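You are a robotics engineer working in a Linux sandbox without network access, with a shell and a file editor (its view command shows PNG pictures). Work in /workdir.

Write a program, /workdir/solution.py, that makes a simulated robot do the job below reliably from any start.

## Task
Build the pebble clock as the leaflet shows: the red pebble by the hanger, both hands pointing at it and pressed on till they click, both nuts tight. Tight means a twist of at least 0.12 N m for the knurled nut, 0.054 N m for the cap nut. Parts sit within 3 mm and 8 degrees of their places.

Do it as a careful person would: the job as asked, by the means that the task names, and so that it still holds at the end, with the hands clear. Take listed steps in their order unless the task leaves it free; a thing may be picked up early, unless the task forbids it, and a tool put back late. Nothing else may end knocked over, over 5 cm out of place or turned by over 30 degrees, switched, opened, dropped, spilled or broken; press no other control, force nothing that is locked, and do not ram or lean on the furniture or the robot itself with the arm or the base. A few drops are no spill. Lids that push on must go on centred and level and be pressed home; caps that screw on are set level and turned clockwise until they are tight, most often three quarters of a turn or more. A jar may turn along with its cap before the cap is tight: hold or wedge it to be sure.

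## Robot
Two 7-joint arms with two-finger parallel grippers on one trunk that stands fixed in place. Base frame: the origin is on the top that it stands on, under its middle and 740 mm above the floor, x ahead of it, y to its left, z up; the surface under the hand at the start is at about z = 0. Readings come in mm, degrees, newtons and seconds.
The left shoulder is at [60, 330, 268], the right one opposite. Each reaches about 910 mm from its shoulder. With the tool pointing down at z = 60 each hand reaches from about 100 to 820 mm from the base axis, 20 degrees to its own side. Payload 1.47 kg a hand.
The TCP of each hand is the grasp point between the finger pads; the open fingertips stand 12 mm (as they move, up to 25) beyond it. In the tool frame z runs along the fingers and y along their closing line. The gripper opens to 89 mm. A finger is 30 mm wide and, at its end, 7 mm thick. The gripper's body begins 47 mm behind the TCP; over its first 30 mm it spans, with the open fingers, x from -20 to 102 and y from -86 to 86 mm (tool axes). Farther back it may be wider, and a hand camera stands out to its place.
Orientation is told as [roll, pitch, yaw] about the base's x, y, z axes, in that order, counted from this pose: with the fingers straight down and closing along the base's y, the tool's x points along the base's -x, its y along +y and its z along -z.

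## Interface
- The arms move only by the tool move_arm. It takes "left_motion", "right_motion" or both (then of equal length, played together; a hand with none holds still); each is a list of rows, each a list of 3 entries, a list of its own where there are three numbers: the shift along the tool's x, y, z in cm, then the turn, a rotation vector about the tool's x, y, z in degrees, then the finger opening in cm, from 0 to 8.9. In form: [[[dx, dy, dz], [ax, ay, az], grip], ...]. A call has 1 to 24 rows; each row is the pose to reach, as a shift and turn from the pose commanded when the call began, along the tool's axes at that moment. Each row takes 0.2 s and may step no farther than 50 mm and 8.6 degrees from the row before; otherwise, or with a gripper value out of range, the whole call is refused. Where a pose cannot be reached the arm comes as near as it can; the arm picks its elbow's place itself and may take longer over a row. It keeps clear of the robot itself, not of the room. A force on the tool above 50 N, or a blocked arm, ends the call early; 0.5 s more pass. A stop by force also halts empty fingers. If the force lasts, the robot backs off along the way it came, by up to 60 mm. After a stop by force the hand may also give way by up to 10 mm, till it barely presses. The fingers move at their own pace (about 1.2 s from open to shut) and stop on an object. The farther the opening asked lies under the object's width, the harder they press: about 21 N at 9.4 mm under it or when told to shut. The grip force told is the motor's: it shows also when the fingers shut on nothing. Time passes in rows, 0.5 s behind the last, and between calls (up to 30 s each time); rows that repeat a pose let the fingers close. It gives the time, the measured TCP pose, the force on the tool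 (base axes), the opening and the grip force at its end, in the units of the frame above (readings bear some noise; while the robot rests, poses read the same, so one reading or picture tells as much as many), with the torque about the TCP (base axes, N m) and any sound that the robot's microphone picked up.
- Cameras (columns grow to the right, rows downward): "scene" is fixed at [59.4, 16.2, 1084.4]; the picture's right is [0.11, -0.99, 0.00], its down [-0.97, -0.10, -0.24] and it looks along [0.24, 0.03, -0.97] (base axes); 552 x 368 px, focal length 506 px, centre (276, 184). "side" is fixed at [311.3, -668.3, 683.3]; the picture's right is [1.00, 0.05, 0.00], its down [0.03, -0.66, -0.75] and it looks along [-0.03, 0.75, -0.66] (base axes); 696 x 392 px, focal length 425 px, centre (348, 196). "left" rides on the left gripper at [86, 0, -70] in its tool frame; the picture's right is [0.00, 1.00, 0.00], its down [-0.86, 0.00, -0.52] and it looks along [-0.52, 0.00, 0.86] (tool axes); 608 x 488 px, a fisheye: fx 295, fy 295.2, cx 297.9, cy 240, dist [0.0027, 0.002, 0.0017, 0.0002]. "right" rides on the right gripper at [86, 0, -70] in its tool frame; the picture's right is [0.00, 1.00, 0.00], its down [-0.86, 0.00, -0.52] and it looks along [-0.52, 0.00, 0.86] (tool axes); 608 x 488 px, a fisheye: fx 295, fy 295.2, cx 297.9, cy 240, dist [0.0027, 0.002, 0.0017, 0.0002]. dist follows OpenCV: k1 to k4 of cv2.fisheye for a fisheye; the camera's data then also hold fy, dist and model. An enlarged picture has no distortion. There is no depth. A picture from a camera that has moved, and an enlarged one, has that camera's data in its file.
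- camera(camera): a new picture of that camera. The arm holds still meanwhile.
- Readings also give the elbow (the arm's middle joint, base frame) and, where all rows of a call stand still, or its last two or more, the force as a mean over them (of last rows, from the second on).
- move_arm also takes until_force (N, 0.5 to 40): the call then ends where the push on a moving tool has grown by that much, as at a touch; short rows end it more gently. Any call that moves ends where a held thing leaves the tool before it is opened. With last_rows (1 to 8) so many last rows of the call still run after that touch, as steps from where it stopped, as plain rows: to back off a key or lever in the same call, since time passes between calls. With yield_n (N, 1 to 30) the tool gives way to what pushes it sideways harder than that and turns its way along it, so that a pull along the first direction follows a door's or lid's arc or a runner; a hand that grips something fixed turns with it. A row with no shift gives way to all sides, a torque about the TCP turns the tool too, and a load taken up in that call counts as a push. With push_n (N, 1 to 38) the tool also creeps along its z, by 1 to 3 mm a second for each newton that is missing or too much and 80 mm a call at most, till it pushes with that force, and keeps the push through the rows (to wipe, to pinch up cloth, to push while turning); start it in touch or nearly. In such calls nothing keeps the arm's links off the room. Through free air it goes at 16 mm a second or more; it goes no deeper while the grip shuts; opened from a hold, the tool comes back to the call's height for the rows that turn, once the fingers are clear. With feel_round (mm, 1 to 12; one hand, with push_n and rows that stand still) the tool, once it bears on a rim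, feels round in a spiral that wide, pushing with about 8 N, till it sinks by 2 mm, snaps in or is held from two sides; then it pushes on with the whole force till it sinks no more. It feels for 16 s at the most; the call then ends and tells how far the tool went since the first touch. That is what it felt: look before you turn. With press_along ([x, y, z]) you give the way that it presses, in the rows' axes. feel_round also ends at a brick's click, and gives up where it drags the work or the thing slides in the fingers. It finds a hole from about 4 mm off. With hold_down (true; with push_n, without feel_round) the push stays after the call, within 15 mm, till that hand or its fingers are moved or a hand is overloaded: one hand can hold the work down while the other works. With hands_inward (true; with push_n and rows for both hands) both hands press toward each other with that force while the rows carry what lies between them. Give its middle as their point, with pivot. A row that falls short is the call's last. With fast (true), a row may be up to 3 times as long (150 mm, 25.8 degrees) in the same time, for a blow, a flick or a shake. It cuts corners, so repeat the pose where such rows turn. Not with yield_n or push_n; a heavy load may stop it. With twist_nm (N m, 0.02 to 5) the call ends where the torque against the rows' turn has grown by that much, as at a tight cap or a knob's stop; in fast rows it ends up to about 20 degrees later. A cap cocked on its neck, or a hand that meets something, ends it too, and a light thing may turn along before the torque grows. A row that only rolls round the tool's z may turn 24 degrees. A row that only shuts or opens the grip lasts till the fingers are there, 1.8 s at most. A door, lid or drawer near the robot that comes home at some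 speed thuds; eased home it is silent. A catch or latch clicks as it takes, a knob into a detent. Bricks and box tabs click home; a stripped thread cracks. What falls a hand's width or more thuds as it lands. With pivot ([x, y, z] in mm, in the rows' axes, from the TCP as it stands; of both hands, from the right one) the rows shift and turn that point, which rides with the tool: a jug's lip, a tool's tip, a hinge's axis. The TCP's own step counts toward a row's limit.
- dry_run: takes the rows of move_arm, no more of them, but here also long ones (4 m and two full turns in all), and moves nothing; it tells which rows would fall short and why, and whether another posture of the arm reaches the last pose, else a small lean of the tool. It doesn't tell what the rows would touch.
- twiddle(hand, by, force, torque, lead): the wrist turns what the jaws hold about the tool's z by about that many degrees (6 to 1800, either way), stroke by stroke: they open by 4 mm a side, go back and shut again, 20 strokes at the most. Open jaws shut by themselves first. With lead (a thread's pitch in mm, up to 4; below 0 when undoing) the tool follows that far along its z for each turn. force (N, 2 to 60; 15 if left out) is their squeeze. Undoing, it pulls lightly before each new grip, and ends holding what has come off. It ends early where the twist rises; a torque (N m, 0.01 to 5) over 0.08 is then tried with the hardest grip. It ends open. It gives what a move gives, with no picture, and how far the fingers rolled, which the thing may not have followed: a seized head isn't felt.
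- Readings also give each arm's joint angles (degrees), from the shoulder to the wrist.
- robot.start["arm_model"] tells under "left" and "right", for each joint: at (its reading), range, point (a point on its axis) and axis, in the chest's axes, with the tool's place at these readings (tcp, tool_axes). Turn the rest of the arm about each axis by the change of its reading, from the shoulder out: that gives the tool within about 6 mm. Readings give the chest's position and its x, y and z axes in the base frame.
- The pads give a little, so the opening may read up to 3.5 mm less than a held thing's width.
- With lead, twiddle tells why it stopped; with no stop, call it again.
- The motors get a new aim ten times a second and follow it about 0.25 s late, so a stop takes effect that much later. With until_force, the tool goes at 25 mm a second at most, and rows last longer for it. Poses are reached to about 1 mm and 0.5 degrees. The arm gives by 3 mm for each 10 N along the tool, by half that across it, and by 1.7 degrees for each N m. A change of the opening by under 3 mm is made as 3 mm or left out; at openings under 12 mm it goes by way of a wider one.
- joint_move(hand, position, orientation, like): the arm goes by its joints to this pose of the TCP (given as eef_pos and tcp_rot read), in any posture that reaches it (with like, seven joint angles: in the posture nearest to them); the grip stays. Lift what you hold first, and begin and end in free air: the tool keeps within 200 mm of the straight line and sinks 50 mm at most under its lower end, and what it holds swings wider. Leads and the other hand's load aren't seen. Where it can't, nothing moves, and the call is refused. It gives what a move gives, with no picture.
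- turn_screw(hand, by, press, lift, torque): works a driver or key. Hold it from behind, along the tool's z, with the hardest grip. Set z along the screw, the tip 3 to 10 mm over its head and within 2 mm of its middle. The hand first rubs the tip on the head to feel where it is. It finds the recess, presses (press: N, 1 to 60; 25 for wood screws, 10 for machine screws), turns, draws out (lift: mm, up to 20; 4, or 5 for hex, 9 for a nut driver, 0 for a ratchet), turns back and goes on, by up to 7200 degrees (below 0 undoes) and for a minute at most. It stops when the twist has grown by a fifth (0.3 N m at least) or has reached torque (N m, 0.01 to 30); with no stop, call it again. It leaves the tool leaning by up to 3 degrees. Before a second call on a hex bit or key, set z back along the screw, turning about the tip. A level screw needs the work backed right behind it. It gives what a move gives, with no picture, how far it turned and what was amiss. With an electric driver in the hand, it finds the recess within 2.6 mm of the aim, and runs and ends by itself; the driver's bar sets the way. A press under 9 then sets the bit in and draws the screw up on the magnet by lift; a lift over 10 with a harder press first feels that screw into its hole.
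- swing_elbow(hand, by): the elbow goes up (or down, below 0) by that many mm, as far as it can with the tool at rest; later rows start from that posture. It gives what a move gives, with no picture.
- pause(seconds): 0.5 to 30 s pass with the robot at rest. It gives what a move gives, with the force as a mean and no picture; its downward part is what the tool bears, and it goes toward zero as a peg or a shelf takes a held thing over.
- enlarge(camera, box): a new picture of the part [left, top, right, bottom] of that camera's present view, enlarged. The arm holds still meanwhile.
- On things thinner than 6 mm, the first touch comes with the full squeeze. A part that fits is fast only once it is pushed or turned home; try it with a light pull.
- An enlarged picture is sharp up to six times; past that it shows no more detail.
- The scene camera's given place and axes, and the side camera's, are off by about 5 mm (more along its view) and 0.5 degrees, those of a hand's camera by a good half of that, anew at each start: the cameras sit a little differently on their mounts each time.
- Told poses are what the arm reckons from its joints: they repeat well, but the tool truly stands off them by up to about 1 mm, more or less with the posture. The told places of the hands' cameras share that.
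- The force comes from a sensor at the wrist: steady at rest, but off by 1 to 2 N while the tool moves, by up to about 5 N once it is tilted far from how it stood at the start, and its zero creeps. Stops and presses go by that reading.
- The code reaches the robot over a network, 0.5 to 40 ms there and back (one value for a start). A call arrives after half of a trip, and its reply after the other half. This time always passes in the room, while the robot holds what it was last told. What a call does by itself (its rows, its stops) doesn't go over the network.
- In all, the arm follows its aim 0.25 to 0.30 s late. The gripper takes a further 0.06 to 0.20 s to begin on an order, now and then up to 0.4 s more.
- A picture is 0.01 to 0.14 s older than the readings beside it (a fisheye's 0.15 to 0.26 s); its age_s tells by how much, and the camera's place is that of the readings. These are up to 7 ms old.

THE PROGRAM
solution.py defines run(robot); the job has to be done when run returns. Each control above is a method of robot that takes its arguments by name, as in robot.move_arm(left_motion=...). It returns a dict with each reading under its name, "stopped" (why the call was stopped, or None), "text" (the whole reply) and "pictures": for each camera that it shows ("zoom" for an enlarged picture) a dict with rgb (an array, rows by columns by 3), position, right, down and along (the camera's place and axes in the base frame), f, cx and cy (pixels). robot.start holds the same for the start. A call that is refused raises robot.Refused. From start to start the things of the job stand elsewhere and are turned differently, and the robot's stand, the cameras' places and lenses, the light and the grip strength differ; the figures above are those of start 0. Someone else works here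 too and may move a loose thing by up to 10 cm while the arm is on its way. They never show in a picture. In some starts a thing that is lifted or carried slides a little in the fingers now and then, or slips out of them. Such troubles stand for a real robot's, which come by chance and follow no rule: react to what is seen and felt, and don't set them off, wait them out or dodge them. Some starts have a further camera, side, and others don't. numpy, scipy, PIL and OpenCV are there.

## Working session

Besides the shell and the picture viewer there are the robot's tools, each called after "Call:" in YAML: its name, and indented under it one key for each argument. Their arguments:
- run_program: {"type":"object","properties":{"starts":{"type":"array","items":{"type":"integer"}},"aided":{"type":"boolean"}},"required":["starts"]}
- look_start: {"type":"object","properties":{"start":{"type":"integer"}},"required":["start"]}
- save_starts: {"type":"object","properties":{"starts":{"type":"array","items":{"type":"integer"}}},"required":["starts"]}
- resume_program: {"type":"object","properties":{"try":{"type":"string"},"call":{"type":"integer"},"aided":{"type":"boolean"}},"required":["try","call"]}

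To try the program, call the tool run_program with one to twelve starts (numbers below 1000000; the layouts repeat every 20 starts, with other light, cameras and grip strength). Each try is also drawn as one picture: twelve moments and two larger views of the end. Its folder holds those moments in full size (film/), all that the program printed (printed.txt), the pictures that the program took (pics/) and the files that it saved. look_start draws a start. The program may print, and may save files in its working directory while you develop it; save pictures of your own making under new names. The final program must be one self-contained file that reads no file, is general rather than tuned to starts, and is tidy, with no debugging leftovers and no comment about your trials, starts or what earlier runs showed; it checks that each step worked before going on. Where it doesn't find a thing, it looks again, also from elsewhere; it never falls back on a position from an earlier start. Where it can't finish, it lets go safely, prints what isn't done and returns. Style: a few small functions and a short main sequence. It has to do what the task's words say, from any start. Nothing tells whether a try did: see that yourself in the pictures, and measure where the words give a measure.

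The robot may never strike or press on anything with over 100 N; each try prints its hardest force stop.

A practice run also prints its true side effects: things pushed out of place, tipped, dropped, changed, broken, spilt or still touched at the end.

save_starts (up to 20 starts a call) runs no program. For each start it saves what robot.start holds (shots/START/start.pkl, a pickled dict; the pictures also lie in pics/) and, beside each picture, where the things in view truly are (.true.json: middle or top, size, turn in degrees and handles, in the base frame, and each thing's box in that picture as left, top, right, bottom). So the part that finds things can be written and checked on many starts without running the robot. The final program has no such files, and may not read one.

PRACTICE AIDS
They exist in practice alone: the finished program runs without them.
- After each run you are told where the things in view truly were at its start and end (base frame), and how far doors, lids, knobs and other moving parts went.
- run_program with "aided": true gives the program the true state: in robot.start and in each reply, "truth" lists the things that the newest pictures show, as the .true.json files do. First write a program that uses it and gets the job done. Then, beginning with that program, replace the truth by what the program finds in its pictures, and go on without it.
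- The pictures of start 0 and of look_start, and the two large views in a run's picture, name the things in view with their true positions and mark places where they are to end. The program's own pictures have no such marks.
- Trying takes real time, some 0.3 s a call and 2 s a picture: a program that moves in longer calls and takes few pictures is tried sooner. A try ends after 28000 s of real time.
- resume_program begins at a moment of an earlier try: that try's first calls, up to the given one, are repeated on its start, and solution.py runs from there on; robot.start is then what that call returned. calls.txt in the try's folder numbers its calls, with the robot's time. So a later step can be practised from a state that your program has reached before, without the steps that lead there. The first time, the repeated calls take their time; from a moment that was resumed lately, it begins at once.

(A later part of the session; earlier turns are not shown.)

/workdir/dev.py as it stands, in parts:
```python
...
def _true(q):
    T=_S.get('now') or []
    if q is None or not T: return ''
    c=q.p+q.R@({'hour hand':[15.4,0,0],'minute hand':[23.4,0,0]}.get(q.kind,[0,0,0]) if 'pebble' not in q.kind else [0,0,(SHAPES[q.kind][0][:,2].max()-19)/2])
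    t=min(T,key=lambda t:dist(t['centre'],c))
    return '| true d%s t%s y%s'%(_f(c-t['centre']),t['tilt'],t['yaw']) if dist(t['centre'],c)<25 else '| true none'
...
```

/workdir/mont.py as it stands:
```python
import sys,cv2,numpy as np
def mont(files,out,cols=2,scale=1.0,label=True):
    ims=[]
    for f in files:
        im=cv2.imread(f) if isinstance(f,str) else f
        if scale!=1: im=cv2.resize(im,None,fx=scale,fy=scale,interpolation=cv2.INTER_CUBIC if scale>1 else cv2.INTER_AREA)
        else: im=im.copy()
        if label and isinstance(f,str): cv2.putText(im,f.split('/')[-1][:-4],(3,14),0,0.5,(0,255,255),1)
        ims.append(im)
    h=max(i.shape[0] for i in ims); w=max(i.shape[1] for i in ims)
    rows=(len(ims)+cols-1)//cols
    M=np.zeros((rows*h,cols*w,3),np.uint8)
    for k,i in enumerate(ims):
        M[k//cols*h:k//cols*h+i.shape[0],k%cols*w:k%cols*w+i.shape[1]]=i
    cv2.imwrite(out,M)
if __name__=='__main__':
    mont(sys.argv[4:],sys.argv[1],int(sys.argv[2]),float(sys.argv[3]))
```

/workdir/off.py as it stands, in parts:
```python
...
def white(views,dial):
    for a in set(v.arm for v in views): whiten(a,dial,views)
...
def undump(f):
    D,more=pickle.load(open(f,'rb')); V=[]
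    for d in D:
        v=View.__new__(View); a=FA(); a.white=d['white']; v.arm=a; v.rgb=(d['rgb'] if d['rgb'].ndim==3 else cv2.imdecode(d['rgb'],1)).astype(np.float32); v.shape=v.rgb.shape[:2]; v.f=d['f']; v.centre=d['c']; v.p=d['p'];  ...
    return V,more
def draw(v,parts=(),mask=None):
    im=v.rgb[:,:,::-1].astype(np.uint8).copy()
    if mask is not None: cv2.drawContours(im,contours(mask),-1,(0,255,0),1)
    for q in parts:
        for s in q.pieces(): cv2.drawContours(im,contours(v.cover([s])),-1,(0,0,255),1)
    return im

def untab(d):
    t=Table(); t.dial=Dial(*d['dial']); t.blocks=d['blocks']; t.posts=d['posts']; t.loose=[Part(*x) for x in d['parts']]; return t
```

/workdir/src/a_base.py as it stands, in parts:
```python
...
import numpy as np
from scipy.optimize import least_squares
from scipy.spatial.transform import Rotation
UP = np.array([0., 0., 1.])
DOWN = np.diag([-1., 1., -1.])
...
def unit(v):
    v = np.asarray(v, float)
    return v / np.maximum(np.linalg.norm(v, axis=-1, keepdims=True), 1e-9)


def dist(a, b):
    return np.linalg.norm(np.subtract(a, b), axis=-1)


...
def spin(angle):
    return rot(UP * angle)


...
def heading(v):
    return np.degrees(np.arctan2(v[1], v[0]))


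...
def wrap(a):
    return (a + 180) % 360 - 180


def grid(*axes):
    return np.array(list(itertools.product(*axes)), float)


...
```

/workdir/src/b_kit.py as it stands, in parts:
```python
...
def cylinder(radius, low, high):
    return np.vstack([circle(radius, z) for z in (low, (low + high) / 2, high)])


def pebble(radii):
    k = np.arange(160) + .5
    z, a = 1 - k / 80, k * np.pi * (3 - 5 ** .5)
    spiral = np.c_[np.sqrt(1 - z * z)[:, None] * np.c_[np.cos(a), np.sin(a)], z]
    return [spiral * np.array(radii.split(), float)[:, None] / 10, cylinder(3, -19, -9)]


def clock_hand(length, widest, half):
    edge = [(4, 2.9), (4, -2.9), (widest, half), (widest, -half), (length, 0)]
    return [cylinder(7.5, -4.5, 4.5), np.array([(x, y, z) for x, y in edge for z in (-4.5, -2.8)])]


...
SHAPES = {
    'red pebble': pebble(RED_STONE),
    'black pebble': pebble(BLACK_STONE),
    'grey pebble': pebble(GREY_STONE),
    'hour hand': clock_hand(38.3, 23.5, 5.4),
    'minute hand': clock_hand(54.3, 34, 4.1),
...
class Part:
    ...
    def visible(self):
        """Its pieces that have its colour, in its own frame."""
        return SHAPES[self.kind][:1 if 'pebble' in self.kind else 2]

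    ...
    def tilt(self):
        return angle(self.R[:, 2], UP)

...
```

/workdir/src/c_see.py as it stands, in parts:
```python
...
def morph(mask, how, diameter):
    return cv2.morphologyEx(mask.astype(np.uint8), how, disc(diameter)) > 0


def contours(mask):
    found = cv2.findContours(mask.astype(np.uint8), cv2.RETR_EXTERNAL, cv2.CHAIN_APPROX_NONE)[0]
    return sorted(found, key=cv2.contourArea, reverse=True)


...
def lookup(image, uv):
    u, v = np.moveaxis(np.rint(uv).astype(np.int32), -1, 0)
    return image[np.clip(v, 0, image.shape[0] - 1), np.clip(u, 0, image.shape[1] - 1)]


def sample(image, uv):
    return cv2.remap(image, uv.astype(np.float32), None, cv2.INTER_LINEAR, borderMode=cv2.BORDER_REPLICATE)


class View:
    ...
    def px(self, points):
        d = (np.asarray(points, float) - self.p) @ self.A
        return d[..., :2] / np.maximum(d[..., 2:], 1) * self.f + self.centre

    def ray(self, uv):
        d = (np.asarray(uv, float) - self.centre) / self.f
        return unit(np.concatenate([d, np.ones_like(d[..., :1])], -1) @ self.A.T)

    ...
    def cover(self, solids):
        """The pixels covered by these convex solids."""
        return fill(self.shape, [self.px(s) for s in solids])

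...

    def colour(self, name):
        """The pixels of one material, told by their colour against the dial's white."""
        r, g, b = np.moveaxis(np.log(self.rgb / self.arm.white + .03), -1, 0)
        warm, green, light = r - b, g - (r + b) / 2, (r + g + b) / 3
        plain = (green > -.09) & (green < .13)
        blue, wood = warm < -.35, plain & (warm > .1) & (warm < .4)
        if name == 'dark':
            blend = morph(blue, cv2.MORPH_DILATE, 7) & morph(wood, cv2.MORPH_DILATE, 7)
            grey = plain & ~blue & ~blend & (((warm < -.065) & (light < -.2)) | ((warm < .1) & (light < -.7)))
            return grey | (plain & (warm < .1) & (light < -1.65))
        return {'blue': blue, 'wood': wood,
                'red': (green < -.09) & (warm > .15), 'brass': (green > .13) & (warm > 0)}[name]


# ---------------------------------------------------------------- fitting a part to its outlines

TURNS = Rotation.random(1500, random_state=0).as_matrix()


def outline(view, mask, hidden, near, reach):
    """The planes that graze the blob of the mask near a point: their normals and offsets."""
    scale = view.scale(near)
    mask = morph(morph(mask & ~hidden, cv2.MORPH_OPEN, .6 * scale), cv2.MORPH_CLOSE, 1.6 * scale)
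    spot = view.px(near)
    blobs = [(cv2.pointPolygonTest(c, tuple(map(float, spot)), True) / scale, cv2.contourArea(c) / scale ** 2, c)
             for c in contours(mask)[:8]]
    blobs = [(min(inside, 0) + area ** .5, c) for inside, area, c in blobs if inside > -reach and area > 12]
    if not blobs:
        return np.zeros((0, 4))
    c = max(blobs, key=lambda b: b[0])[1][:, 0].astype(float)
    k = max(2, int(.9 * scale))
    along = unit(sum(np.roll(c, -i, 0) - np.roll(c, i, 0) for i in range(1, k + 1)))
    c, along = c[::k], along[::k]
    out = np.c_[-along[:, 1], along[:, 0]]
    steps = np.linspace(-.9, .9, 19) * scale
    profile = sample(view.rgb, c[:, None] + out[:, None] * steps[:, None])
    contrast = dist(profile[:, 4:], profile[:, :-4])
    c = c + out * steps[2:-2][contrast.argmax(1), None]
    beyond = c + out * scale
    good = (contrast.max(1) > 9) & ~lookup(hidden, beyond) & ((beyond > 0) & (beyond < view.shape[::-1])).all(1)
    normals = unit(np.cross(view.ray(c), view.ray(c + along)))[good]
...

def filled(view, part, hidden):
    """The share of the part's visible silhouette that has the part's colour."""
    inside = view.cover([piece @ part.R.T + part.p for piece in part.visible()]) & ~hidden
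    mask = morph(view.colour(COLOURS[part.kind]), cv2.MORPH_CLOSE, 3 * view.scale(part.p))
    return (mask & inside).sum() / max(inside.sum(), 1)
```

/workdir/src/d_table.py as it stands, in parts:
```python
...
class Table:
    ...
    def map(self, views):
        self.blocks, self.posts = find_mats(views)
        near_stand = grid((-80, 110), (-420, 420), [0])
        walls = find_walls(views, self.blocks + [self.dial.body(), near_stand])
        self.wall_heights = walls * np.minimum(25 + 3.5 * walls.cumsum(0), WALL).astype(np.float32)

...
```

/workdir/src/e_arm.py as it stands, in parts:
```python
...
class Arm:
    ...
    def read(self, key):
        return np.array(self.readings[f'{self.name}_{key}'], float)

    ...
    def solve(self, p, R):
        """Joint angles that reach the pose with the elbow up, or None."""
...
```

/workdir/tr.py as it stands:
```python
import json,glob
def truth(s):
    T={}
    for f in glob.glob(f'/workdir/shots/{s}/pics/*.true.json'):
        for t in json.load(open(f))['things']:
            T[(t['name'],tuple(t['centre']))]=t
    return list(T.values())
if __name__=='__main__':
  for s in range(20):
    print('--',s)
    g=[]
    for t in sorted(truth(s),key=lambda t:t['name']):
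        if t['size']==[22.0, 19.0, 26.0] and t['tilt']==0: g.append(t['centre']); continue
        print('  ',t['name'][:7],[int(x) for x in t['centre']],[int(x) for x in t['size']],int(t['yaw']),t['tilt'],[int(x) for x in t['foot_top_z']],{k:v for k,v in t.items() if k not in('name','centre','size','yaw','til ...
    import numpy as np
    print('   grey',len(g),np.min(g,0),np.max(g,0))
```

View /workdir/v/a.png

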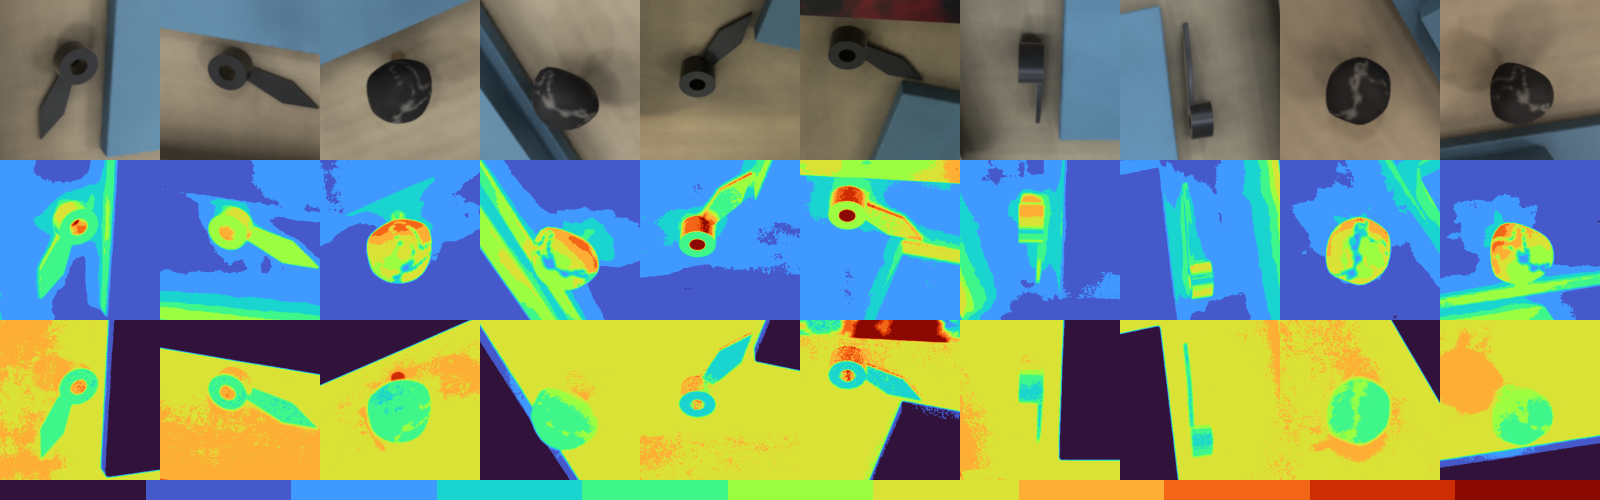

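```bash
cd /workdir && python3 - <<'E'
def sub(f,a,b,n=1):
    s=open(f).read(); assert s.count(a)>=1,(f,a); open(f,'w').write(s.replace(a,b,n))
C='src/c_see.py'
s=open(C).read()
a=s.index("    def colour(self, name):")
s=s[:a]+'''    def colour(self, name):
        """The pixels of one material, told by their colour against the dial's white."""
        r, g, b = np.moveaxis(np.log(self.rgb / self.arm.white + .03), -1, 0)
        warm, green, light = r - b, g - (r + b) / 2, (r + g + b) / 3
        plain = (green > -.09) & (green < .13)
        blue, wood = warm < -.35, plain & (warm > .1) & (warm < .4)
        if name == 'dark':
            blend = morph(blue, cv2.MORPH_DILATE, 7) & morph(wood, cv2.MORPH_DILATE, 7)
            sunk = cv2.morphologyEx(light, cv2.MORPH_BLACKHAT, np.ones((int(30 * self.f / self.p[2]),) * 2))
            grey = ((warm < -.065) & (light < -.2)) | ((warm < .1) & (light < -.7))
            return plain & ((~blue & ~blend & grey) | ((sunk > .7) & (light < -1.2) & (warm > -.25)))
        return {'blue': blue, 'wood': wood,
                'red': (green < -.09) & (warm > .15), 'brass': (green > .13) & (warm > 0)}[name]


# ---------------------------------------------------------------- fitting a part to its outlines

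TURNS = np.vstack([[spin(a) for a in range(0, 360, 6)], Rotation.random(1500, random_state=0).as_matrix()])


def blob(view, colour, hidden, near, reach):
    """The contour of the patch of this colour near a point, or None."""
    scale, spot = view.scale(near), tuple(map(float, view.px(near)))
    mask = morph(morph(view.colour(colour) & ~hidden, cv2.MORPH_OPEN, .6 * scale), cv2.MORPH_CLOSE, 1.6 * scale)
    blobs = [(cv2.pointPolygonTest(c, spot, True) / scale, cv2.contourArea(c) / scale ** 2, c) for c in contours(mask)[:8]]
    blobs = [(min(inside, 0) + area ** .5, c) for inside, area, c in blobs if inside > -reach and area > 12]
    return max(blobs, key=lambda b: b[0])[1] if blobs else None


def edges(view, contour, hidden, scale, search):
    """The planes (normals and offsets) that graze the edges found within some mm of a contour."""
    if contour is None:
        return np.zeros((0, 4))
    c, every = contour[:, 0].astype(float), max(2, int(.9 * scale))
    c, along = c[::every], unit(gaussian_filter1d(c, 1.1 * scale, 0, order=1, mode='wrap'))[::every]
    out, steps = np.c_[-along[:, 1], along[:, 0]], np.arange(-search - .2, search + .25, .1) * scale
    profile = sample(np.sqrt(view.rgb), c[:, None] + out[:, None] * steps[:, None])
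    contrast = dist(profile[:, 4:], profile[:, :-4])
    c = c + out * steps[2:-2][contrast.argmax(1), None]
    beyond = c + out * scale
    good = (contrast.max(1) > .45) & ~lookup(hidden, beyond) & ((beyond > 0) & (beyond < view.shape[::-1])).all(1)
    normals = unit(np.cross(view.ray(c), view.ray(c + along)))[good]
    return np.c_[normals, normals @ view.p]


def misfit(pieces, planes, p, R):
    """For each pose and plane: the gap to the nearest piece, and the lever of the point that touches."""
    normals = (planes[:, :3] @ R).astype(np.float32)
    tops = np.stack([piece[(normals @ piece.T.astype(np.float32)).argmax(-1)] for piece in pieces])
    gaps = (tops * normals).sum(-1) + p @ planes[:, :3].T - planes[:, 3]
    nearest = abs(gaps).argmin(0)[None]
    return (np.take_along_axis(gaps, nearest, 0)[0],
            np.take_along_axis(tops, nearest[..., None], 0)[0] @ R.transpose(0, 2, 1))


def settle(pieces, sides, p, R, widths, firm=0):
    """Robust Gauss-Newton steps for many poses at once, and how well they then fit (0 to 1).

    sides holds the planes of each view, which may all be shifted a little. firm (6 x 6) holds the
    poses near their start."""
    planes, shifts = np.vstack(sides), block_diag(*(side[:, :3] for side in sides))
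    n, hold = planes[:, :3], block_diag(np.zeros((6, 6)) + firm, np.eye(3 * len(sides)) * 4)
    damping, total = np.diag([.1] * 3 + [.002] * (len(hold) - 3)), np.zeros((len(p), len(hold), 1))
    for width in widths:
        gaps, levers = misfit(pieces, planes, p, R)
        gaps = gaps[..., None] + shifts @ total[:, 6:]
        fixed = [np.broadcast_to(a, (len(p), *a.shape)) for a in (n, shifts)]
        J = np.concatenate([fixed[0], np.cross(levers, n) * np.pi / 180, fixed[1]], -1)
        JW = (J / (1 + (gaps / width) ** 2) ** 2).transpose(0, 2, 1)
        step = -np.linalg.solve(JW @ J + hold + damping, JW @ gaps + hold @ total)
        total += step
        p, R = p + step[:, :3, 0], Rotation.from_rotvec(step[:, 3:6, 0], degrees=True).as_matrix() @ R
    gaps = misfit(pieces, planes, p, R)[0] + total[:, 6:, 0] @ shifts.T
    return p, R, (1 / (1 + (gaps / widths[-1]) ** 2)).mean(1)


def polish(part, views, hiddens, firm=0):
    """The part fitted to the edges along its own silhouettes, and how well it fits."""
    p, R = part.p, part.R
    for search in (1.6, .9):
        solids = [piece @ R.T + p for piece in part.visible()]
        sides = [edges(view, next(iter(contours(view.cover(solids) & ~hidden)), None), hidden, view.scale(p), search)
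                 for view, hidden in zip(views, hiddens)]
        if sum(map(len, sides)) < 10:
            return part, 0
        (p,), (R,), (score,) = settle(part.visible(), sides, p[None], R[None], (.8, .5, .3, .3), firm)
    return Part(part.kind, p, R), score


def recognise(kind, sides):
    """The pose of such a part that best explains the planes, upright if in doubt, and how well."""
    pieces, planes = Part(kind, UP, DOWN).visible(), np.vstack(sides)
    middle = np.linalg.lstsq(np.c_[planes[:, :3], np.ones(len(planes))], planes[:, 3], rcond=None)[0][:3]
    R = TURNS if 'pebble' in kind else TURNS[:600]
    p = middle - R @ np.mean([piece.mean(0) for piece in pieces], 0)
    for every, widths, keep in ((len(planes) // 60 + 1, (4, 1.5, .8), 120), (2, (1, .6, .4, .3), 10), (1, (.3,) * 6, 1)):
        p, R, score = settle(pieces, [side[::every] for side in sides], p, R, widths)
        best = np.argsort(-score - .04 * (R[:, 2, 2] > .98))[:keep]
        p, R, score = p[best], R[best], score[best]
    flip = kind == 'knurled nut' and R[0, 2, 2] < 0
    return Part(kind, p[0], R[0] @ DOWN if flip else R[0]), score[0]


def follow(part, planes, axes, give):
    """The pose near the expected one; give is how far it may be off along and about the axes."""
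    frame = np.kron(np.eye(2), axes)
    firm = frame @ np.diag(.5 / np.square(give)) @ frame.T
    p, R, score = settle(part.visible(), [planes], part.p[None], part.R[None], (5, 3, 2, 1.2, .8, .5, .4, .4), firm)
    return Part(part.kind, p[0], R[0]), score[0]


'''+s[s.index("def filled("):]
open(C,'w').write(s)
sub('src/a_base.py','from scipy.optimize','from scipy.linalg import block_diag\nfrom scipy.ndimage import gaussian_filter1d\nfrom scipy.optimize')
E
cat > t9.py <<'E'
exec(open('off.py').read())
pat=sys.argv[1]; want=sys.argv[2] if len(sys.argv)>2 else ''
def true(q,T):
    c=q.p+q.R@({'hour hand':[15.4,0,0],'minute hand':[23.4,0,0]}.get(q.kind,[0,0,0]) if 'pebble' not in q.kind else [0,0,(SHAPES[q.kind][0][:,2].max()-19)/2])
    t=min(T,key=lambda t:dist(t['centre'],c))
    if dist(t['centre'],c)>25: return 'none z%.1f t%.0f'%(q.p[2],q.tilt())
    return 'd%s t%.0f/%d y%.0f'%(np.round(c-t['centre'],1).tolist(),q.tilt(),t['tilt'],wrap(heading(q.R[:,0])-t['yaw']-90*('hand' in q.kind)))
IM=[]
for f in sorted(glob.glob(f'runs/{pat}*/*_loc.pk')):
    V,m=undump(f); V=V[:3]; tb=untab(m['table']); near=m['near']
    if want=='nogrey' and near[1]>190: continue
    if want.isdigit() and want not in f: continue
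    t0=time.time(); H=[tb.hidden(v,near) for v in V]
    B=[blob(v,m['colour'],h,near,14) for v,h in zip(V,H)]; S=[edges(v,b,h,v.scale(near),.7) for v,h,b in zip(V,H,B)]
    F=sorted((recognise(k,S) for k in m['kinds']),key=lambda f:-f[1]); q,s=F[0]; q2,s2=polish(q,V,H)
    print(f[9:-7],q.kind[:6],'%.2f(%.2f)'%(s,F[1][1] if F[1:] else 0),true(q,m['truth']),'| %.2f'%s2,true(q2,m['truth']),'fill',[round(filled(v,q2,h),2) for v,h in zip(V,H)],'%.1fs'%(time.time()-t0))
    if s<.66:
        for v,b in zip(V,B):
            im=draw(v,[q2]); 
            if b is not None: cv2.drawContours(im,[b],-1,(0,255,0),1)
            IM.append(cv2.resize(im[70:-70,70:-70],(266,266),interpolation=cv2.INTER_AREA))
if IM: mont(IM[:24],'v/a.png',6,1,False)
E
python3 t9.py 023 nogrey | sed 's/np.float64//g'
```

```text
start0/0084 hour h 0.19(0.10) d[-1.3, 2.4, 4.8] t11/0 y177 | 0.44 d[-2.6, 2.6, 3.2] t18/0 y178 fill [(0.73), (0.71), (0.74)] 0.5s
start0/0091 knurle nan(nan) none z0.0 t74 | 0.00 none z0.0 t74 fill [(0.0), (0.0), (0.0)] 0.0s
start0/0098 cap nu nan(0.00) none z0.7 t106 | 0.00 none z0.7 t106 fill [(0.0), (0.0), (0.0)] 0.0s
start0/0104 black  nan(nan) none z-0.2 t152 | 0.00 none z-0.2 t152 fill [(0.0), (0.0), (0.0)] 0.1s
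start0/0117 minute 0.41(0.16) d[-10.2, -2.8, -2.2] t27/26 y-2 | 0.55 d[-10.6, -3.2, -2.0] t21/26 y-2 fill [(0.64), (0.64), (0.51)] 0.2s
start0/0125 red pe nan(nan) none z-0.0 t152 | 0.00 none z-0.0 t152 fill [(0.0), (0.0), (0.0)] 0.0s
start0/0133 black  nan(nan) none z-0.2 t152 | 0.00 none z-0.2 t152 fill [(0.0), (0.0), (0.0)] 0.1s
start0/0140 grey p 1.00(1.00) none z187.6 t93 | 0.00 none z187.6 t93 fill [(0.0), (0.0), (0.0)] 1.0s
start12/0143 hour h 0.66(0.22) d[0.5, 0.4, 0.1] t1/0 y-0 | 0.78 d[0.3, 0.4, -0.0] t1/0 y-0 fill [(0.95), (0.93), (0.94)] 0.3s
start12/0151 knurle nan(nan) none z0.0 t74 | 0.00 none z0.0 t74 fill [(0.0), (0.0), (0.0)] 0.0s
start12/0157 cap nu nan(0.00) none z0.7 t106 | 0.00 none z0.7 t106 fill [(0.0), (0.0), (0.0)] 0.0s
start12/0164 black  nan(nan) none z-0.2 t152 | 0.00 none z-0.2 t152 fill [(0.0), (0.0), (0.0)] 0.1s
start12/0170 red pe nan(nan) none z-0.0 t152 | 0.00 none z-0.0 t152 fill [(0.0), (0.0), (0.0)] 0.0s
start12/0177 black  nan(nan) none z-0.2 t152 | 0.00 none z-0.2 t152 fill [(0.0), (0.0), (0.0)] 0.1s
start12/0189 hour h 0.34(0.33) d[-4.3, 2.5, 7.7] t91/0 y31 | 0.38 d[-4.6, 2.6, 7.4] t88/0 y64 fill [(0.58), (0.44), (0.48)] 0.3s
start12/0201 minute 0.39(0.00) d[0.9, 3.5, -3.5] t17/0 y2 | 0.58 d[0.7, 3.1, -3.1] t14/0 y2 fill [(0.64), (0.99), (0.68)] 0.1s
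start2/0085 hour h 0.28(0.07) d[-10.6, -1.0, 4.2] t87/90 y93 | 0.55 d[-10.4, -0.8, 4.6] t87/90 y93 fill [(0.54), (0.73), (0.5)] 0.4s
start2/0092 knurle nan(nan) none z0.0 t74 | 0.00 none z0.0 t74 fill [(0.0), (0.0), (0.0)] 0.0s
start2/0099 cap nu nan(0.00) none z0.7 t106 | 0.00 none z0.7 t106 fill [(0.0), (0.0), (0.0)] 0.0s
start2/0106 black  nan(nan) none z-0.2 t152 | 0.00 none z-0.2 t152 fill [(0.0), (0.0), (0.0)] 0.1s
start2/0113 red pe nan(nan) none z-0.0 t152 | 0.00 none z-0.0 t152 fill [(0.0), (0.0), (0.0)] 0.0s
start2/0122 black  nan(nan) none z-0.2 t152 | 0.00 none z-0.2 t152 fill [(0.0), (0.0), (0.0)] 0.1s
start2/0129 black  nan(nan) none z-0.2 t152 | 0.00 none z-0.2 t152 fill [(0.0), (0.0), (0.0)] 0.1s
start2/0147 minute 0.40(0.00) d[4.1, 9.8, -2.7] t78/0 y-1 | 0.55 d[4.1, 10.6, -3.4] t86/0 y-0 fill [(0.54), (0.65), (0.57)] 0.1s
start7/0137 red pe nan(nan) none z-0.0 t152 | 0.00 none z-0.0 t152 fill [(0.0), (0.0), (0.0)] 0.0s
start7/0143 knurle nan(nan) none z0.0 t74 | 0.00 none z0.0 t74 fill [(0.0), (0.0), (0.0)] 0.0s
start7/0150 cap nu nan(0.00) none z0.7 t106 | 0.00 none z0.7 t106 fill [(0.0), (0.0), (0.0)] 0.0s
start7/0157 black  nan(nan) none z-0.2 t152 | 0.00 none z-0.2 t152 fill [(0.0), (0.0), (0.0)] 0.1s
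start7/0170 black  0.32(0.29) d[-1.8, -0.9, 10.2] t149/0 y96 | 0.57 d[-1.7, -0.1, 10.2] t158/0 y94 fill [(0.9), (0.94), (0.98)] 0.3s
start7/0177 black  nan(nan) none z-0.2 t152 | 0.00 none z-0.2 t152 fill [(0.0), (0.0), (0.0)] 0.1s
start7/0184 black  nan(nan) none z-0.2 t152 | 0.00 none z-0.2 t152 fill [(0.0), (0.0), (0.0)] 0.1s
start7/0201 minute 0.54(0.00) d[-1.8, -1.2, -0.5] t3/0 y1 | 0.71 d[-0.7, -0.1, 0.1] t2/0 y0 fill [(0.97), (0.94), (0.92)] 0.1s<string>:389: RuntimeWarning: Mean of empty slice.
numpy/_core/_methods.py:136: RuntimeWarning: invalid value encountered in divide
  ret = um.true_divide(
```

```bash
cd /workdir && sed -i "s/near=m\['near'\]$/near=m['near']; tb.loose=[q for q in tb.loose if dist(q.p[:2],near[:2])>20]/; s/\[round(filled(v,q2,h),2) for v,h in zip(V,H)\]/'%.2f'%np.median([filled(v,q2,h) for v,h in zip(V,H)])/" t9.py && python3 t9.py 023 nogrey | sed 's/np.float64//g; s/start//'
```

```text
0/0084 hour h 0.19(0.10) d[-1.3, 2.4, 4.8] t11/0 y177 | 0.44 d[-2.6, 2.6, 3.2] t18/0 y178 fill 0.73 0.5s
0/0091 knurle 0.62(0.27) d[-0.1, 0.9, 0.8] t3/0 y-15 | 0.62 d[-0.1, 0.8, 0.8] t3/0 y-14 fill 0.96 0.1s
0/0098 cap nu 0.56(0.00) none z19.0 t4 | 0.62 none z19.0 t8 fill 0.95 0.1s
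0/0104 black  0.73(0.43) d[0.4, 1.3, 0.7] t69/66 y-0 | 0.78 d[0.4, 1.2, 0.8] t70/66 y-0 fill 0.98 0.3s
0/0117 minute 0.41(0.16) d[-10.2, -2.8, -2.2] t27/26 y-2 | 0.55 d[-10.6, -3.2, -2.0] t21/26 y-2 fill 0.64 0.2s
0/0125 red pe 0.88(0.24) d[0.0, 0.7, 0.9] t1/0 y1 | 0.90 d[0.0, 0.8, 1.0] t1/0 y1 fill 0.96 0.2s
0/0133 black  0.88(0.42) d[-1.2, 0.3, 0.7] t1/0 y-1 | 0.89 d[-1.3, 0.3, 0.7] t1/0 y-1 fill 0.97 0.3s
0/0140 black  0.71(0.34) d[-1.3, 0.6, 0.5] t2/0 y-1 | 0.87 d[-1.3, 0.6, 0.5] t2/0 y-1 fill 0.97 0.3s
12/0143 hour h 0.66(0.22) d[0.5, 0.4, 0.1] t1/0 y-0 | 0.78 d[0.3, 0.4, -0.0] t1/0 y-0 fill 0.94 0.2s
12/0151 knurle 0.64(0.27) d[0.8, 0.4, 0.9] t4/0 y-44 | 0.67 d[0.7, 0.5, 0.9] t4/0 y-45 fill 0.96 0.1s
12/0157 cap nu 0.64(0.00) none z19.2 t2 | 0.63 none z19.4 t5 fill 0.94 0.1s
12/0164 black  0.82(0.26) d[1.3, 0.7, 0.2] t3/0 y2 | 0.85 d[1.3, 0.7, 0.2] t3/0 y2 fill 0.96 0.3s
12/0170 red pe 0.81(0.24) d[1.6, 0.8, 0.7] t2/0 y-1 | 0.82 d[1.6, 0.8, 0.8] t2/0 y-0 fill 0.95 0.2s
12/0177 black  0.78(0.27) d[0.2, 0.5, 0.2] t5/0 y-2 | 0.84 d[0.4, 0.4, 0.2] t3/0 y-1 fill 0.97 0.3s
12/0189 hour h 0.34(0.33) d[-4.3, 2.5, 7.7] t91/0 y31 | 0.38 d[-4.6, 2.6, 7.4] t88/0 y64 fill 0.48 0.4s
12/0201 minute 0.39(0.00) d[0.9, 3.5, -3.5] t17/0 y2 | 0.58 d[0.7, 3.1, -3.1] t14/0 y2 fill 0.68 0.1s
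2/0085 hour h 0.28(0.07) d[-10.6, -1.0, 4.2] t87/90 y93 | 0.55 d[-10.4, -0.8, 4.6] t87/90 y93 fill 0.54 0.5s
2/0092 knurle 0.66(0.31) d[-0.5, -0.7, 1.1] t3/0 y120 | 0.68 d[-0.5, -0.6, 1.1] t3/0 y120 fill 0.96 0.1s
2/0099 cap nu 0.78(0.00) none z13.1 t1 | 0.73 none z13.1 t1 fill 0.94 0.1s
2/0106 black  0.78(0.47) d[-0.6, -0.7, 0.4] t5/0 y2 | 0.80 d[-0.7, -0.8, 0.5] t3/0 y1 fill 0.95 0.4s
2/0113 red pe 0.83(0.24) d[-0.9, -0.9, 0.5] t1/0 y0 | 0.85 d[-0.9, -1.0, 0.5] t2/0 y0 fill 0.93 0.2s
2/0122 black  0.81(0.40) d[-1.9, -0.9, -0.1] t3/0 y-2 | 0.83 d[-1.9, -0.9, -0.0] t2/0 y-2 fill 0.96 0.4s
2/0129 black  0.84(0.46) d[-0.4, -1.6, 0.1] t3/0 y1 | 0.86 d[-0.4, -1.6, 0.1] t3/0 y1 fill 0.96 0.4s
2/0147 minute 0.40(0.00) d[4.1, 9.8, -2.7] t78/0 y-1 | 0.55 d[4.1, 10.6, -3.4] t86/0 y-0 fill 0.57 0.2s
7/0137 red pe 0.86(0.26) d[-0.6, 1.4, -0.0] t65/64 y1 | 0.86 d[-0.6, 1.4, -0.1] t64/64 y1 fill 0.97 0.2s
7/0143 knurle 0.59(0.27) d[0.2, 1.4, 0.8] t4/0 y121 | 0.65 d[0.3, 1.4, 1.0] t4/0 y121 fill 0.83 0.1s
7/0150 cap nu 0.69(0.00) none z13.1 t1 | 0.67 none z13.0 t2 fill 0.96 0.1s
7/0157 black  0.84(0.32) d[1.1, 1.6, 0.4] t2/0 y1 | 0.84 d[1.1, 1.6, 0.4] t2/0 y1 fill 0.97 0.3s
7/0170 black  0.32(0.29) d[-1.8, -0.9, 10.2] t149/0 y96 | 0.57 d[-1.7, -0.1, 10.2] t158/0 y94 fill 0.94 0.3s
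7/0177 black  0.85(0.29) d[-0.6, 1.4, 0.1] t1/0 y-0 | 0.89 d[-0.6, 1.4, 0.2] t0/0 y-0 fill 0.97 0.3s
7/0184 hour h 0.53(0.16) d[-0.4, 1.6, 0.1] t1/0 y-0 | 0.81 d[-0.5, 1.6, 0.1] t1/0 y-0 fill 0.81 0.3s
7/0201 minute 0.54(0.00) d[-1.8, -1.2, -0.5] t3/0 y1 | 0.71 d[-0.7, -0.1, 0.1] t2/0 y0 fill 0.94 0.1s
```

View /workdir/v/a.png

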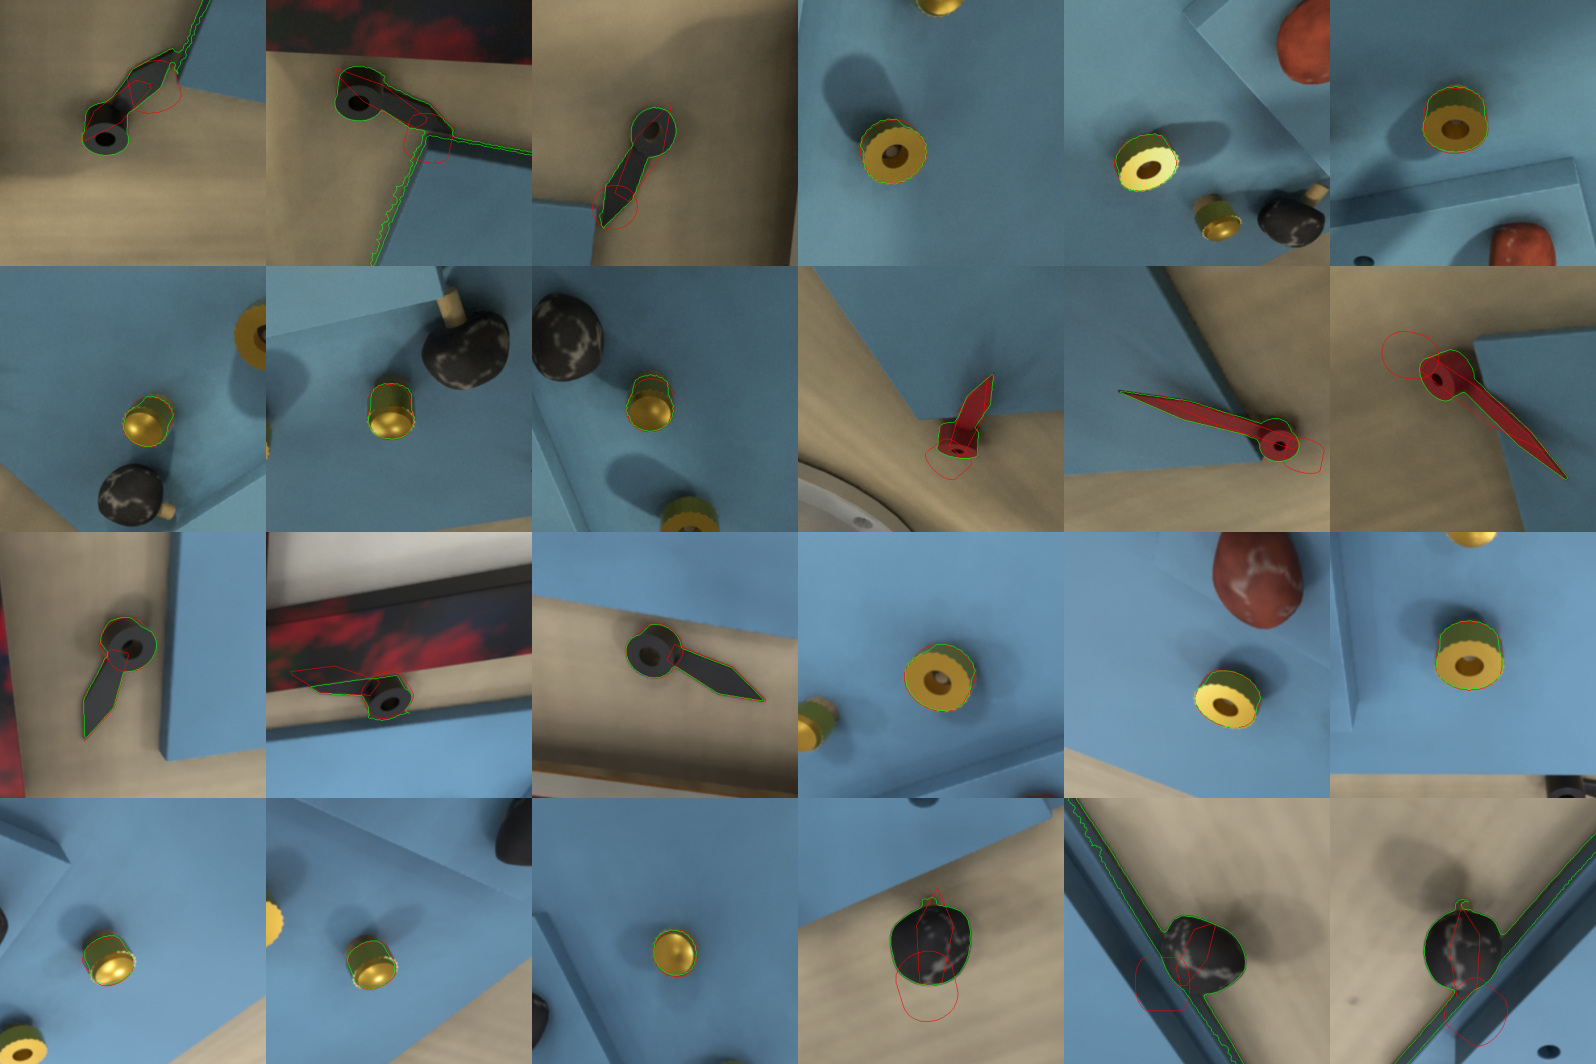

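```bash
cd /workdir && python3 - <<'E'
def sub(f,a,b,n=1):
    s=open(f).read(); assert s.count(a)>=1,(f,a); open(f,'w').write(s.replace(a,b,n))
C='src/c_see.py'; K='src/b_kit.py'
sub(K,'''    edge = [(4, 2.9), (4, -2.9), (widest, half), (widest, -half), (length, 0)]
    return [cylinder(7.5, -4.5, 4.5), np.array([(x, y, z) for x, y in edge for z in (-4.5, -2.8)])]
''','''    xs = np.r_[np.linspace(6, widest, int(widest / 7))[:-1], np.linspace(widest, length, 3)]
    cuts = [grid([x], (-y, y), (-4.5, -2.8)) for x, y in zip(xs, np.interp(xs, (4, widest, length), (2.9, half, 0)))]
    return [cylinder(7.5, -4.5, 4.5)] + [np.vstack(ends) for ends in zip(cuts, cuts[1:])]
''')
sub(K,"/ 10, cylinder(3, -19, -9)]","/ 10, cylinder(3, -14, -9), cylinder(3, -19, -14)]")
sub(K,"[:1 if 'pebble' in self.kind else 2]","[:1 if 'pebble' in self.kind else None]")
sub(C,'''"""The planes (normals and offsets) that graze the edges found within some mm of a contour."""
    if contour is None:
        return np.zeros((0, 4))''','''"""The edges found within some mm of a contour; each is a ray, given as the plane that grazes
    the part there and the plane across that (normal and offset)."""
    if contour is None:
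        return np.zeros((0, 2, 4))''')
sub(C,'''    normals = unit(np.cross(view.ray(c), view.ray(c + along)))[good]
    return np.c_[normals, normals @ view.p]
''','''    grazing = unit(np.cross(view.ray(c), view.ray(c + along)))
    normals = np.stack([grazing, np.cross(grazing, view.ray(c))], 1)[good]
    return np.concatenate([normals, -normals @ view.p[:, None]], -1)
''')
s=open(C).read()
a,b=s.index("def misfit("),s.index("def polish(")
s=s[:a]+'''def misfit(pieces, rays, p, R):
    """For each pose and ray: the gap to the nearest piece, how far aside that touches, and its lever."""
    normals, across = (np.float32(rays[:, k, :3] @ R) for k in (0, 1))
    tops = np.stack([piece[(normals @ np.float32(piece.T)).argmax(-1)] for piece in pieces])
    gaps, aside = ((tops * n).sum(-1) + p @ rays[:, k, :3].T + rays[:, k, 3] for k, n in enumerate((normals, across)))
    aside = np.maximum(abs(aside) - 7, 0)
    nearest = (gaps ** 2 + aside ** 2).argmin(0), *np.indices(gaps.shape[1:])
    return gaps[nearest], aside[nearest], tops[nearest] @ R.transpose(0, 2, 1)


def settle(pieces, sides, p, R, widths, firm=0):
    """Robust Gauss-Newton steps for many poses at once, and how well they then fit (0 to 1).

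    sides holds the rays of each view, which may all be shifted a little. firm (6 x 6) holds the
    poses near their start."""
    rays, shifts = np.vstack(sides), block_diag(*(side[:, 0, :3] for side in sides))
    n, hold = rays[:, 0, :3], block_diag(np.zeros((6, 6)) + firm, np.eye(3 * len(sides)) * 4)
    damping, total = np.diag([.1] * 3 + [.002] * (len(hold) - 3)), np.zeros((len(p), len(hold), 1))
    fixed = [np.broadcast_to(a, (len(p), *a.shape)) for a in (n, shifts)]
    for width in widths:
        gaps, aside, levers = misfit(pieces, rays, p, R)
        gaps = gaps + total[:, 6:, 0] @ shifts.T
        agree = 1 / (1 + (gaps ** 2 + aside ** 2) / width ** 2)
        J = np.concatenate([fixed[0], np.cross(levers, n) * np.pi / 180, fixed[1]], -1)
        JW = (J * agree[..., None] ** 2).transpose(0, 2, 1)
        step = -np.linalg.solve(JW @ J + hold + damping, JW @ gaps[..., None] + hold @ total)
        total += step
        p, R = p + step[:, :3, 0], Rotation.from_rotvec(step[:, 3:6, 0], degrees=True).as_matrix() @ R
    return p, R, agree.mean(1)


'''+s[b:]
a,b=s.index("def recognise("),s.index("    flip = kind")
s=s[:a]+'''def recognise(kind, sides, near):
    """The pose of such a part that best explains the rays, upright if in doubt, and how well."""
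    pieces, rays = Part(kind, UP, DOWN).visible(), np.vstack(sides)
    planes = np.vstack([rays[:, 0], rays[:, 1]])
    middle = least_squares(lambda x: planes @ np.r_[x, 1], near, loss='cauchy', f_scale=15).x
    R = TURNS if 'pebble' in kind else TURNS[:600]
    p = middle - R @ np.mean([piece.mean(0) for piece in pieces], 0)
    for every, widths, keep in ((len(rays) // 70 + 1, (7, 3, 1.5, .8), 120), (2, (1.5, 1, .6, .4, .3), 10), (1, (.3,) * 6, 1)):
        p, R, score = settle(pieces, [side[::every] for side in sides], p, R, widths)
        best = np.argsort(-score * (1 + .05 * (R[:, 2, 2] > .98)))[:keep]
        p, R, score = p[best], R[best], score[best]
'''+s[b:]
open(C,'w').write(s)
sub(C,"(.8, .5, .3, .3), firm)","(.8, .5, .3, .3, .3), firm)")
E
sed -i 's/recognise(k,S)/recognise(k,S,near)/; s/if s<.66:/if s<.5 or s2<.6:/' t9.py; python3 t9.py 023 nogrey | sed 's/np.float64//g; s/start//'
```

```text
0/0084 hour h 0.37(0.09) d[-0.1, 0.3, 0.2] t1/0 y-0 | 0.81 d[-0.2, 0.3, 0.1] t1/0 y-0 fill 0.98 0.7s
0/0091 knurle 0.62(0.27) d[-0.0, 0.9, 0.8] t3/0 y135 | 0.63 d[-0.1, 0.9, 0.8] t3/0 y136 fill 0.97 0.1s
0/0098 cap nu 0.56(0.00) none z19.0 t3 | 0.62 none z19.0 t7 fill 0.95 0.1s
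0/0104 black  0.73(0.47) d[0.4, 1.3, 0.7] t69/66 y-0 | 0.77 d[0.4, 1.2, 0.8] t70/66 y0 fill 0.98 0.5s
0/0117 minute 0.66(0.10) d[-0.5, 1.1, 0.2] t26/26 y-6 | 0.73 d[-0.4, 1.1, 0.2] t26/26 y-6 fill 0.92 0.3s
0/0125 red pe 0.88(0.30) d[0.0, 0.7, 0.9] t1/0 y1 | 0.90 d[0.0, 0.8, 0.9] t1/0 y1 fill 0.96 0.3s
0/0133 black  0.88(0.45) d[-1.2, 0.3, 0.7] t1/0 y-1 | 0.89 d[-1.3, 0.3, 0.7] t1/0 y-1 fill 0.97 0.5s
0/0140 black  0.71(0.34) d[-1.3, 0.6, 0.5] t2/0 y-1 | 0.87 d[-1.3, 0.6, 0.5] t2/0 y-1 fill 0.97 0.5s
12/0143 hour h 0.55(0.15) d[0.7, 0.8, -0.3] t4/0 y2 | 0.80 d[0.3, 0.4, 0.0] t1/0 y-0 fill 0.94 0.3s
12/0151 knurle 0.64(0.26) d[0.8, 0.4, 0.9] t4/0 y166 | 0.67 d[0.7, 0.5, 0.9] t4/0 y166 fill 0.96 0.1s
12/0157 cap nu 0.64(0.00) none z19.2 t2 | 0.63 none z19.4 t5 fill 0.94 0.1s
12/0164 black  0.82(0.30) d[1.3, 0.7, 0.2] t3/0 y2 | 0.85 d[1.3, 0.7, 0.2] t3/0 y2 fill 0.96 0.3s
12/0170 red pe 0.81(0.29) d[1.6, 0.8, 0.7] t2/0 y-1 | 0.82 d[1.6, 0.8, 0.8] t2/0 y-0 fill 0.95 0.3s
12/0177 black  0.78(0.28) d[0.2, 0.4, 0.2] t4/0 y-1 | 0.85 d[0.4, 0.4, 0.2] t3/0 y-0 fill 0.97 0.3s
12/0189 black  0.27(0.19) d[0.2, -0.4, 0.2] t3/0 y0 | 0.83 d[0.3, -0.4, 0.3] t2/0 y0 fill 0.98 0.4s
12/0201 minute 0.75(0.00) d[0.3, 0.4, -0.4] t1/0 y-1 | 0.76 d[0.3, 0.3, -0.3] t1/0 y-1 fill 0.96 0.2s
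2/0085 hour h 0.34(0.10) d[-0.2, -1.2, 2.2] t89/90 y89 | 0.68 d[-0.4, -1.1, 0.9] t90/90 y90 fill 0.97 0.5s
2/0092 knurle 0.66(0.32) d[-0.5, -0.7, 1.1] t3/0 y15 | 0.69 d[-0.6, -0.7, 1.1] t3/0 y15 fill 0.96 0.1s
2/0099 cap nu 0.78(0.00) none z13.1 t1 | 0.75 none z13.1 t1 fill 0.94 0.1s
2/0106 black  0.78(0.47) d[-0.6, -0.7, 0.4] t4/0 y2 | 0.80 d[-0.6, -0.8, 0.5] t4/0 y1 fill 0.95 0.4s
2/0113 red pe 0.82(0.30) d[-0.9, -0.9, 0.5] t1/0 y0 | 0.85 d[-0.9, -1.0, 0.5] t2/0 y-0 fill 0.94 0.3s
2/0122 black  0.81(0.45) d[-1.9, -0.9, -0.1] t3/0 y-2 | 0.84 d[-1.9, -0.9, -0.1] t3/0 y-2 fill 0.96 0.4s
2/0129 black  0.84(0.50) d[-0.4, -1.6, 0.1] t3/0 y1 | 0.86 d[-0.4, -1.6, 0.1] t3/0 y1 fill 0.96 0.5s
2/0147 minute 0.77(0.00) d[-1.6, -0.8, -0.1] t4/0 y-0 | 0.80 d[-1.5, -0.8, -0.1] t3/0 y0 fill 0.95 0.2s
7/0137 red pe 0.86(0.35) d[-0.6, 1.4, -0.0] t65/64 y1 | 0.86 d[-0.6, 1.4, -0.1] t64/64 y1 fill 0.97 0.3s
7/0143 knurle 0.59(0.27) d[0.2, 1.4, 0.8] t4/0 y1 | 0.66 d[0.2, 1.4, 0.9] t4/0 y1 fill 0.83 0.1s
7/0150 cap nu 0.69(0.00) none z13.1 t1 | 0.66 none z13.0 t2 fill 0.96 0.1s
7/0157 black  0.84(0.30) d[1.1, 1.6, 0.4] t2/0 y1 | 0.84 d[1.1, 1.6, 0.4] t2/0 y1 fill 0.97 0.3s
7/0170 black  0.42(0.25) d[-1.5, 1.4, 0.3] t2/0 y-1 | 0.86 d[-1.4, 1.4, 0.3] t1/0 y-1 fill 0.97 0.4s
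7/0177 black  0.85(0.31) d[-0.6, 1.4, 0.1] t1/0 y-0 | 0.89 d[-0.6, 1.4, 0.2] t0/0 y-0 fill 0.97 0.3s
7/0184 hour h 0.61(0.11) d[-0.5, 1.6, 0.2] t1/0 y-0 | 0.85 d[-0.5, 1.6, 0.1] t1/0 y-0 fill 0.81 0.3s
7/0201 minute 0.78(0.00) d[-0.2, 0.4, 0.2] t2/0 y-1 | 0.82 d[-0.2, 0.4, 0.2] t2/0 y-1 fill 0.95 0.2s
```

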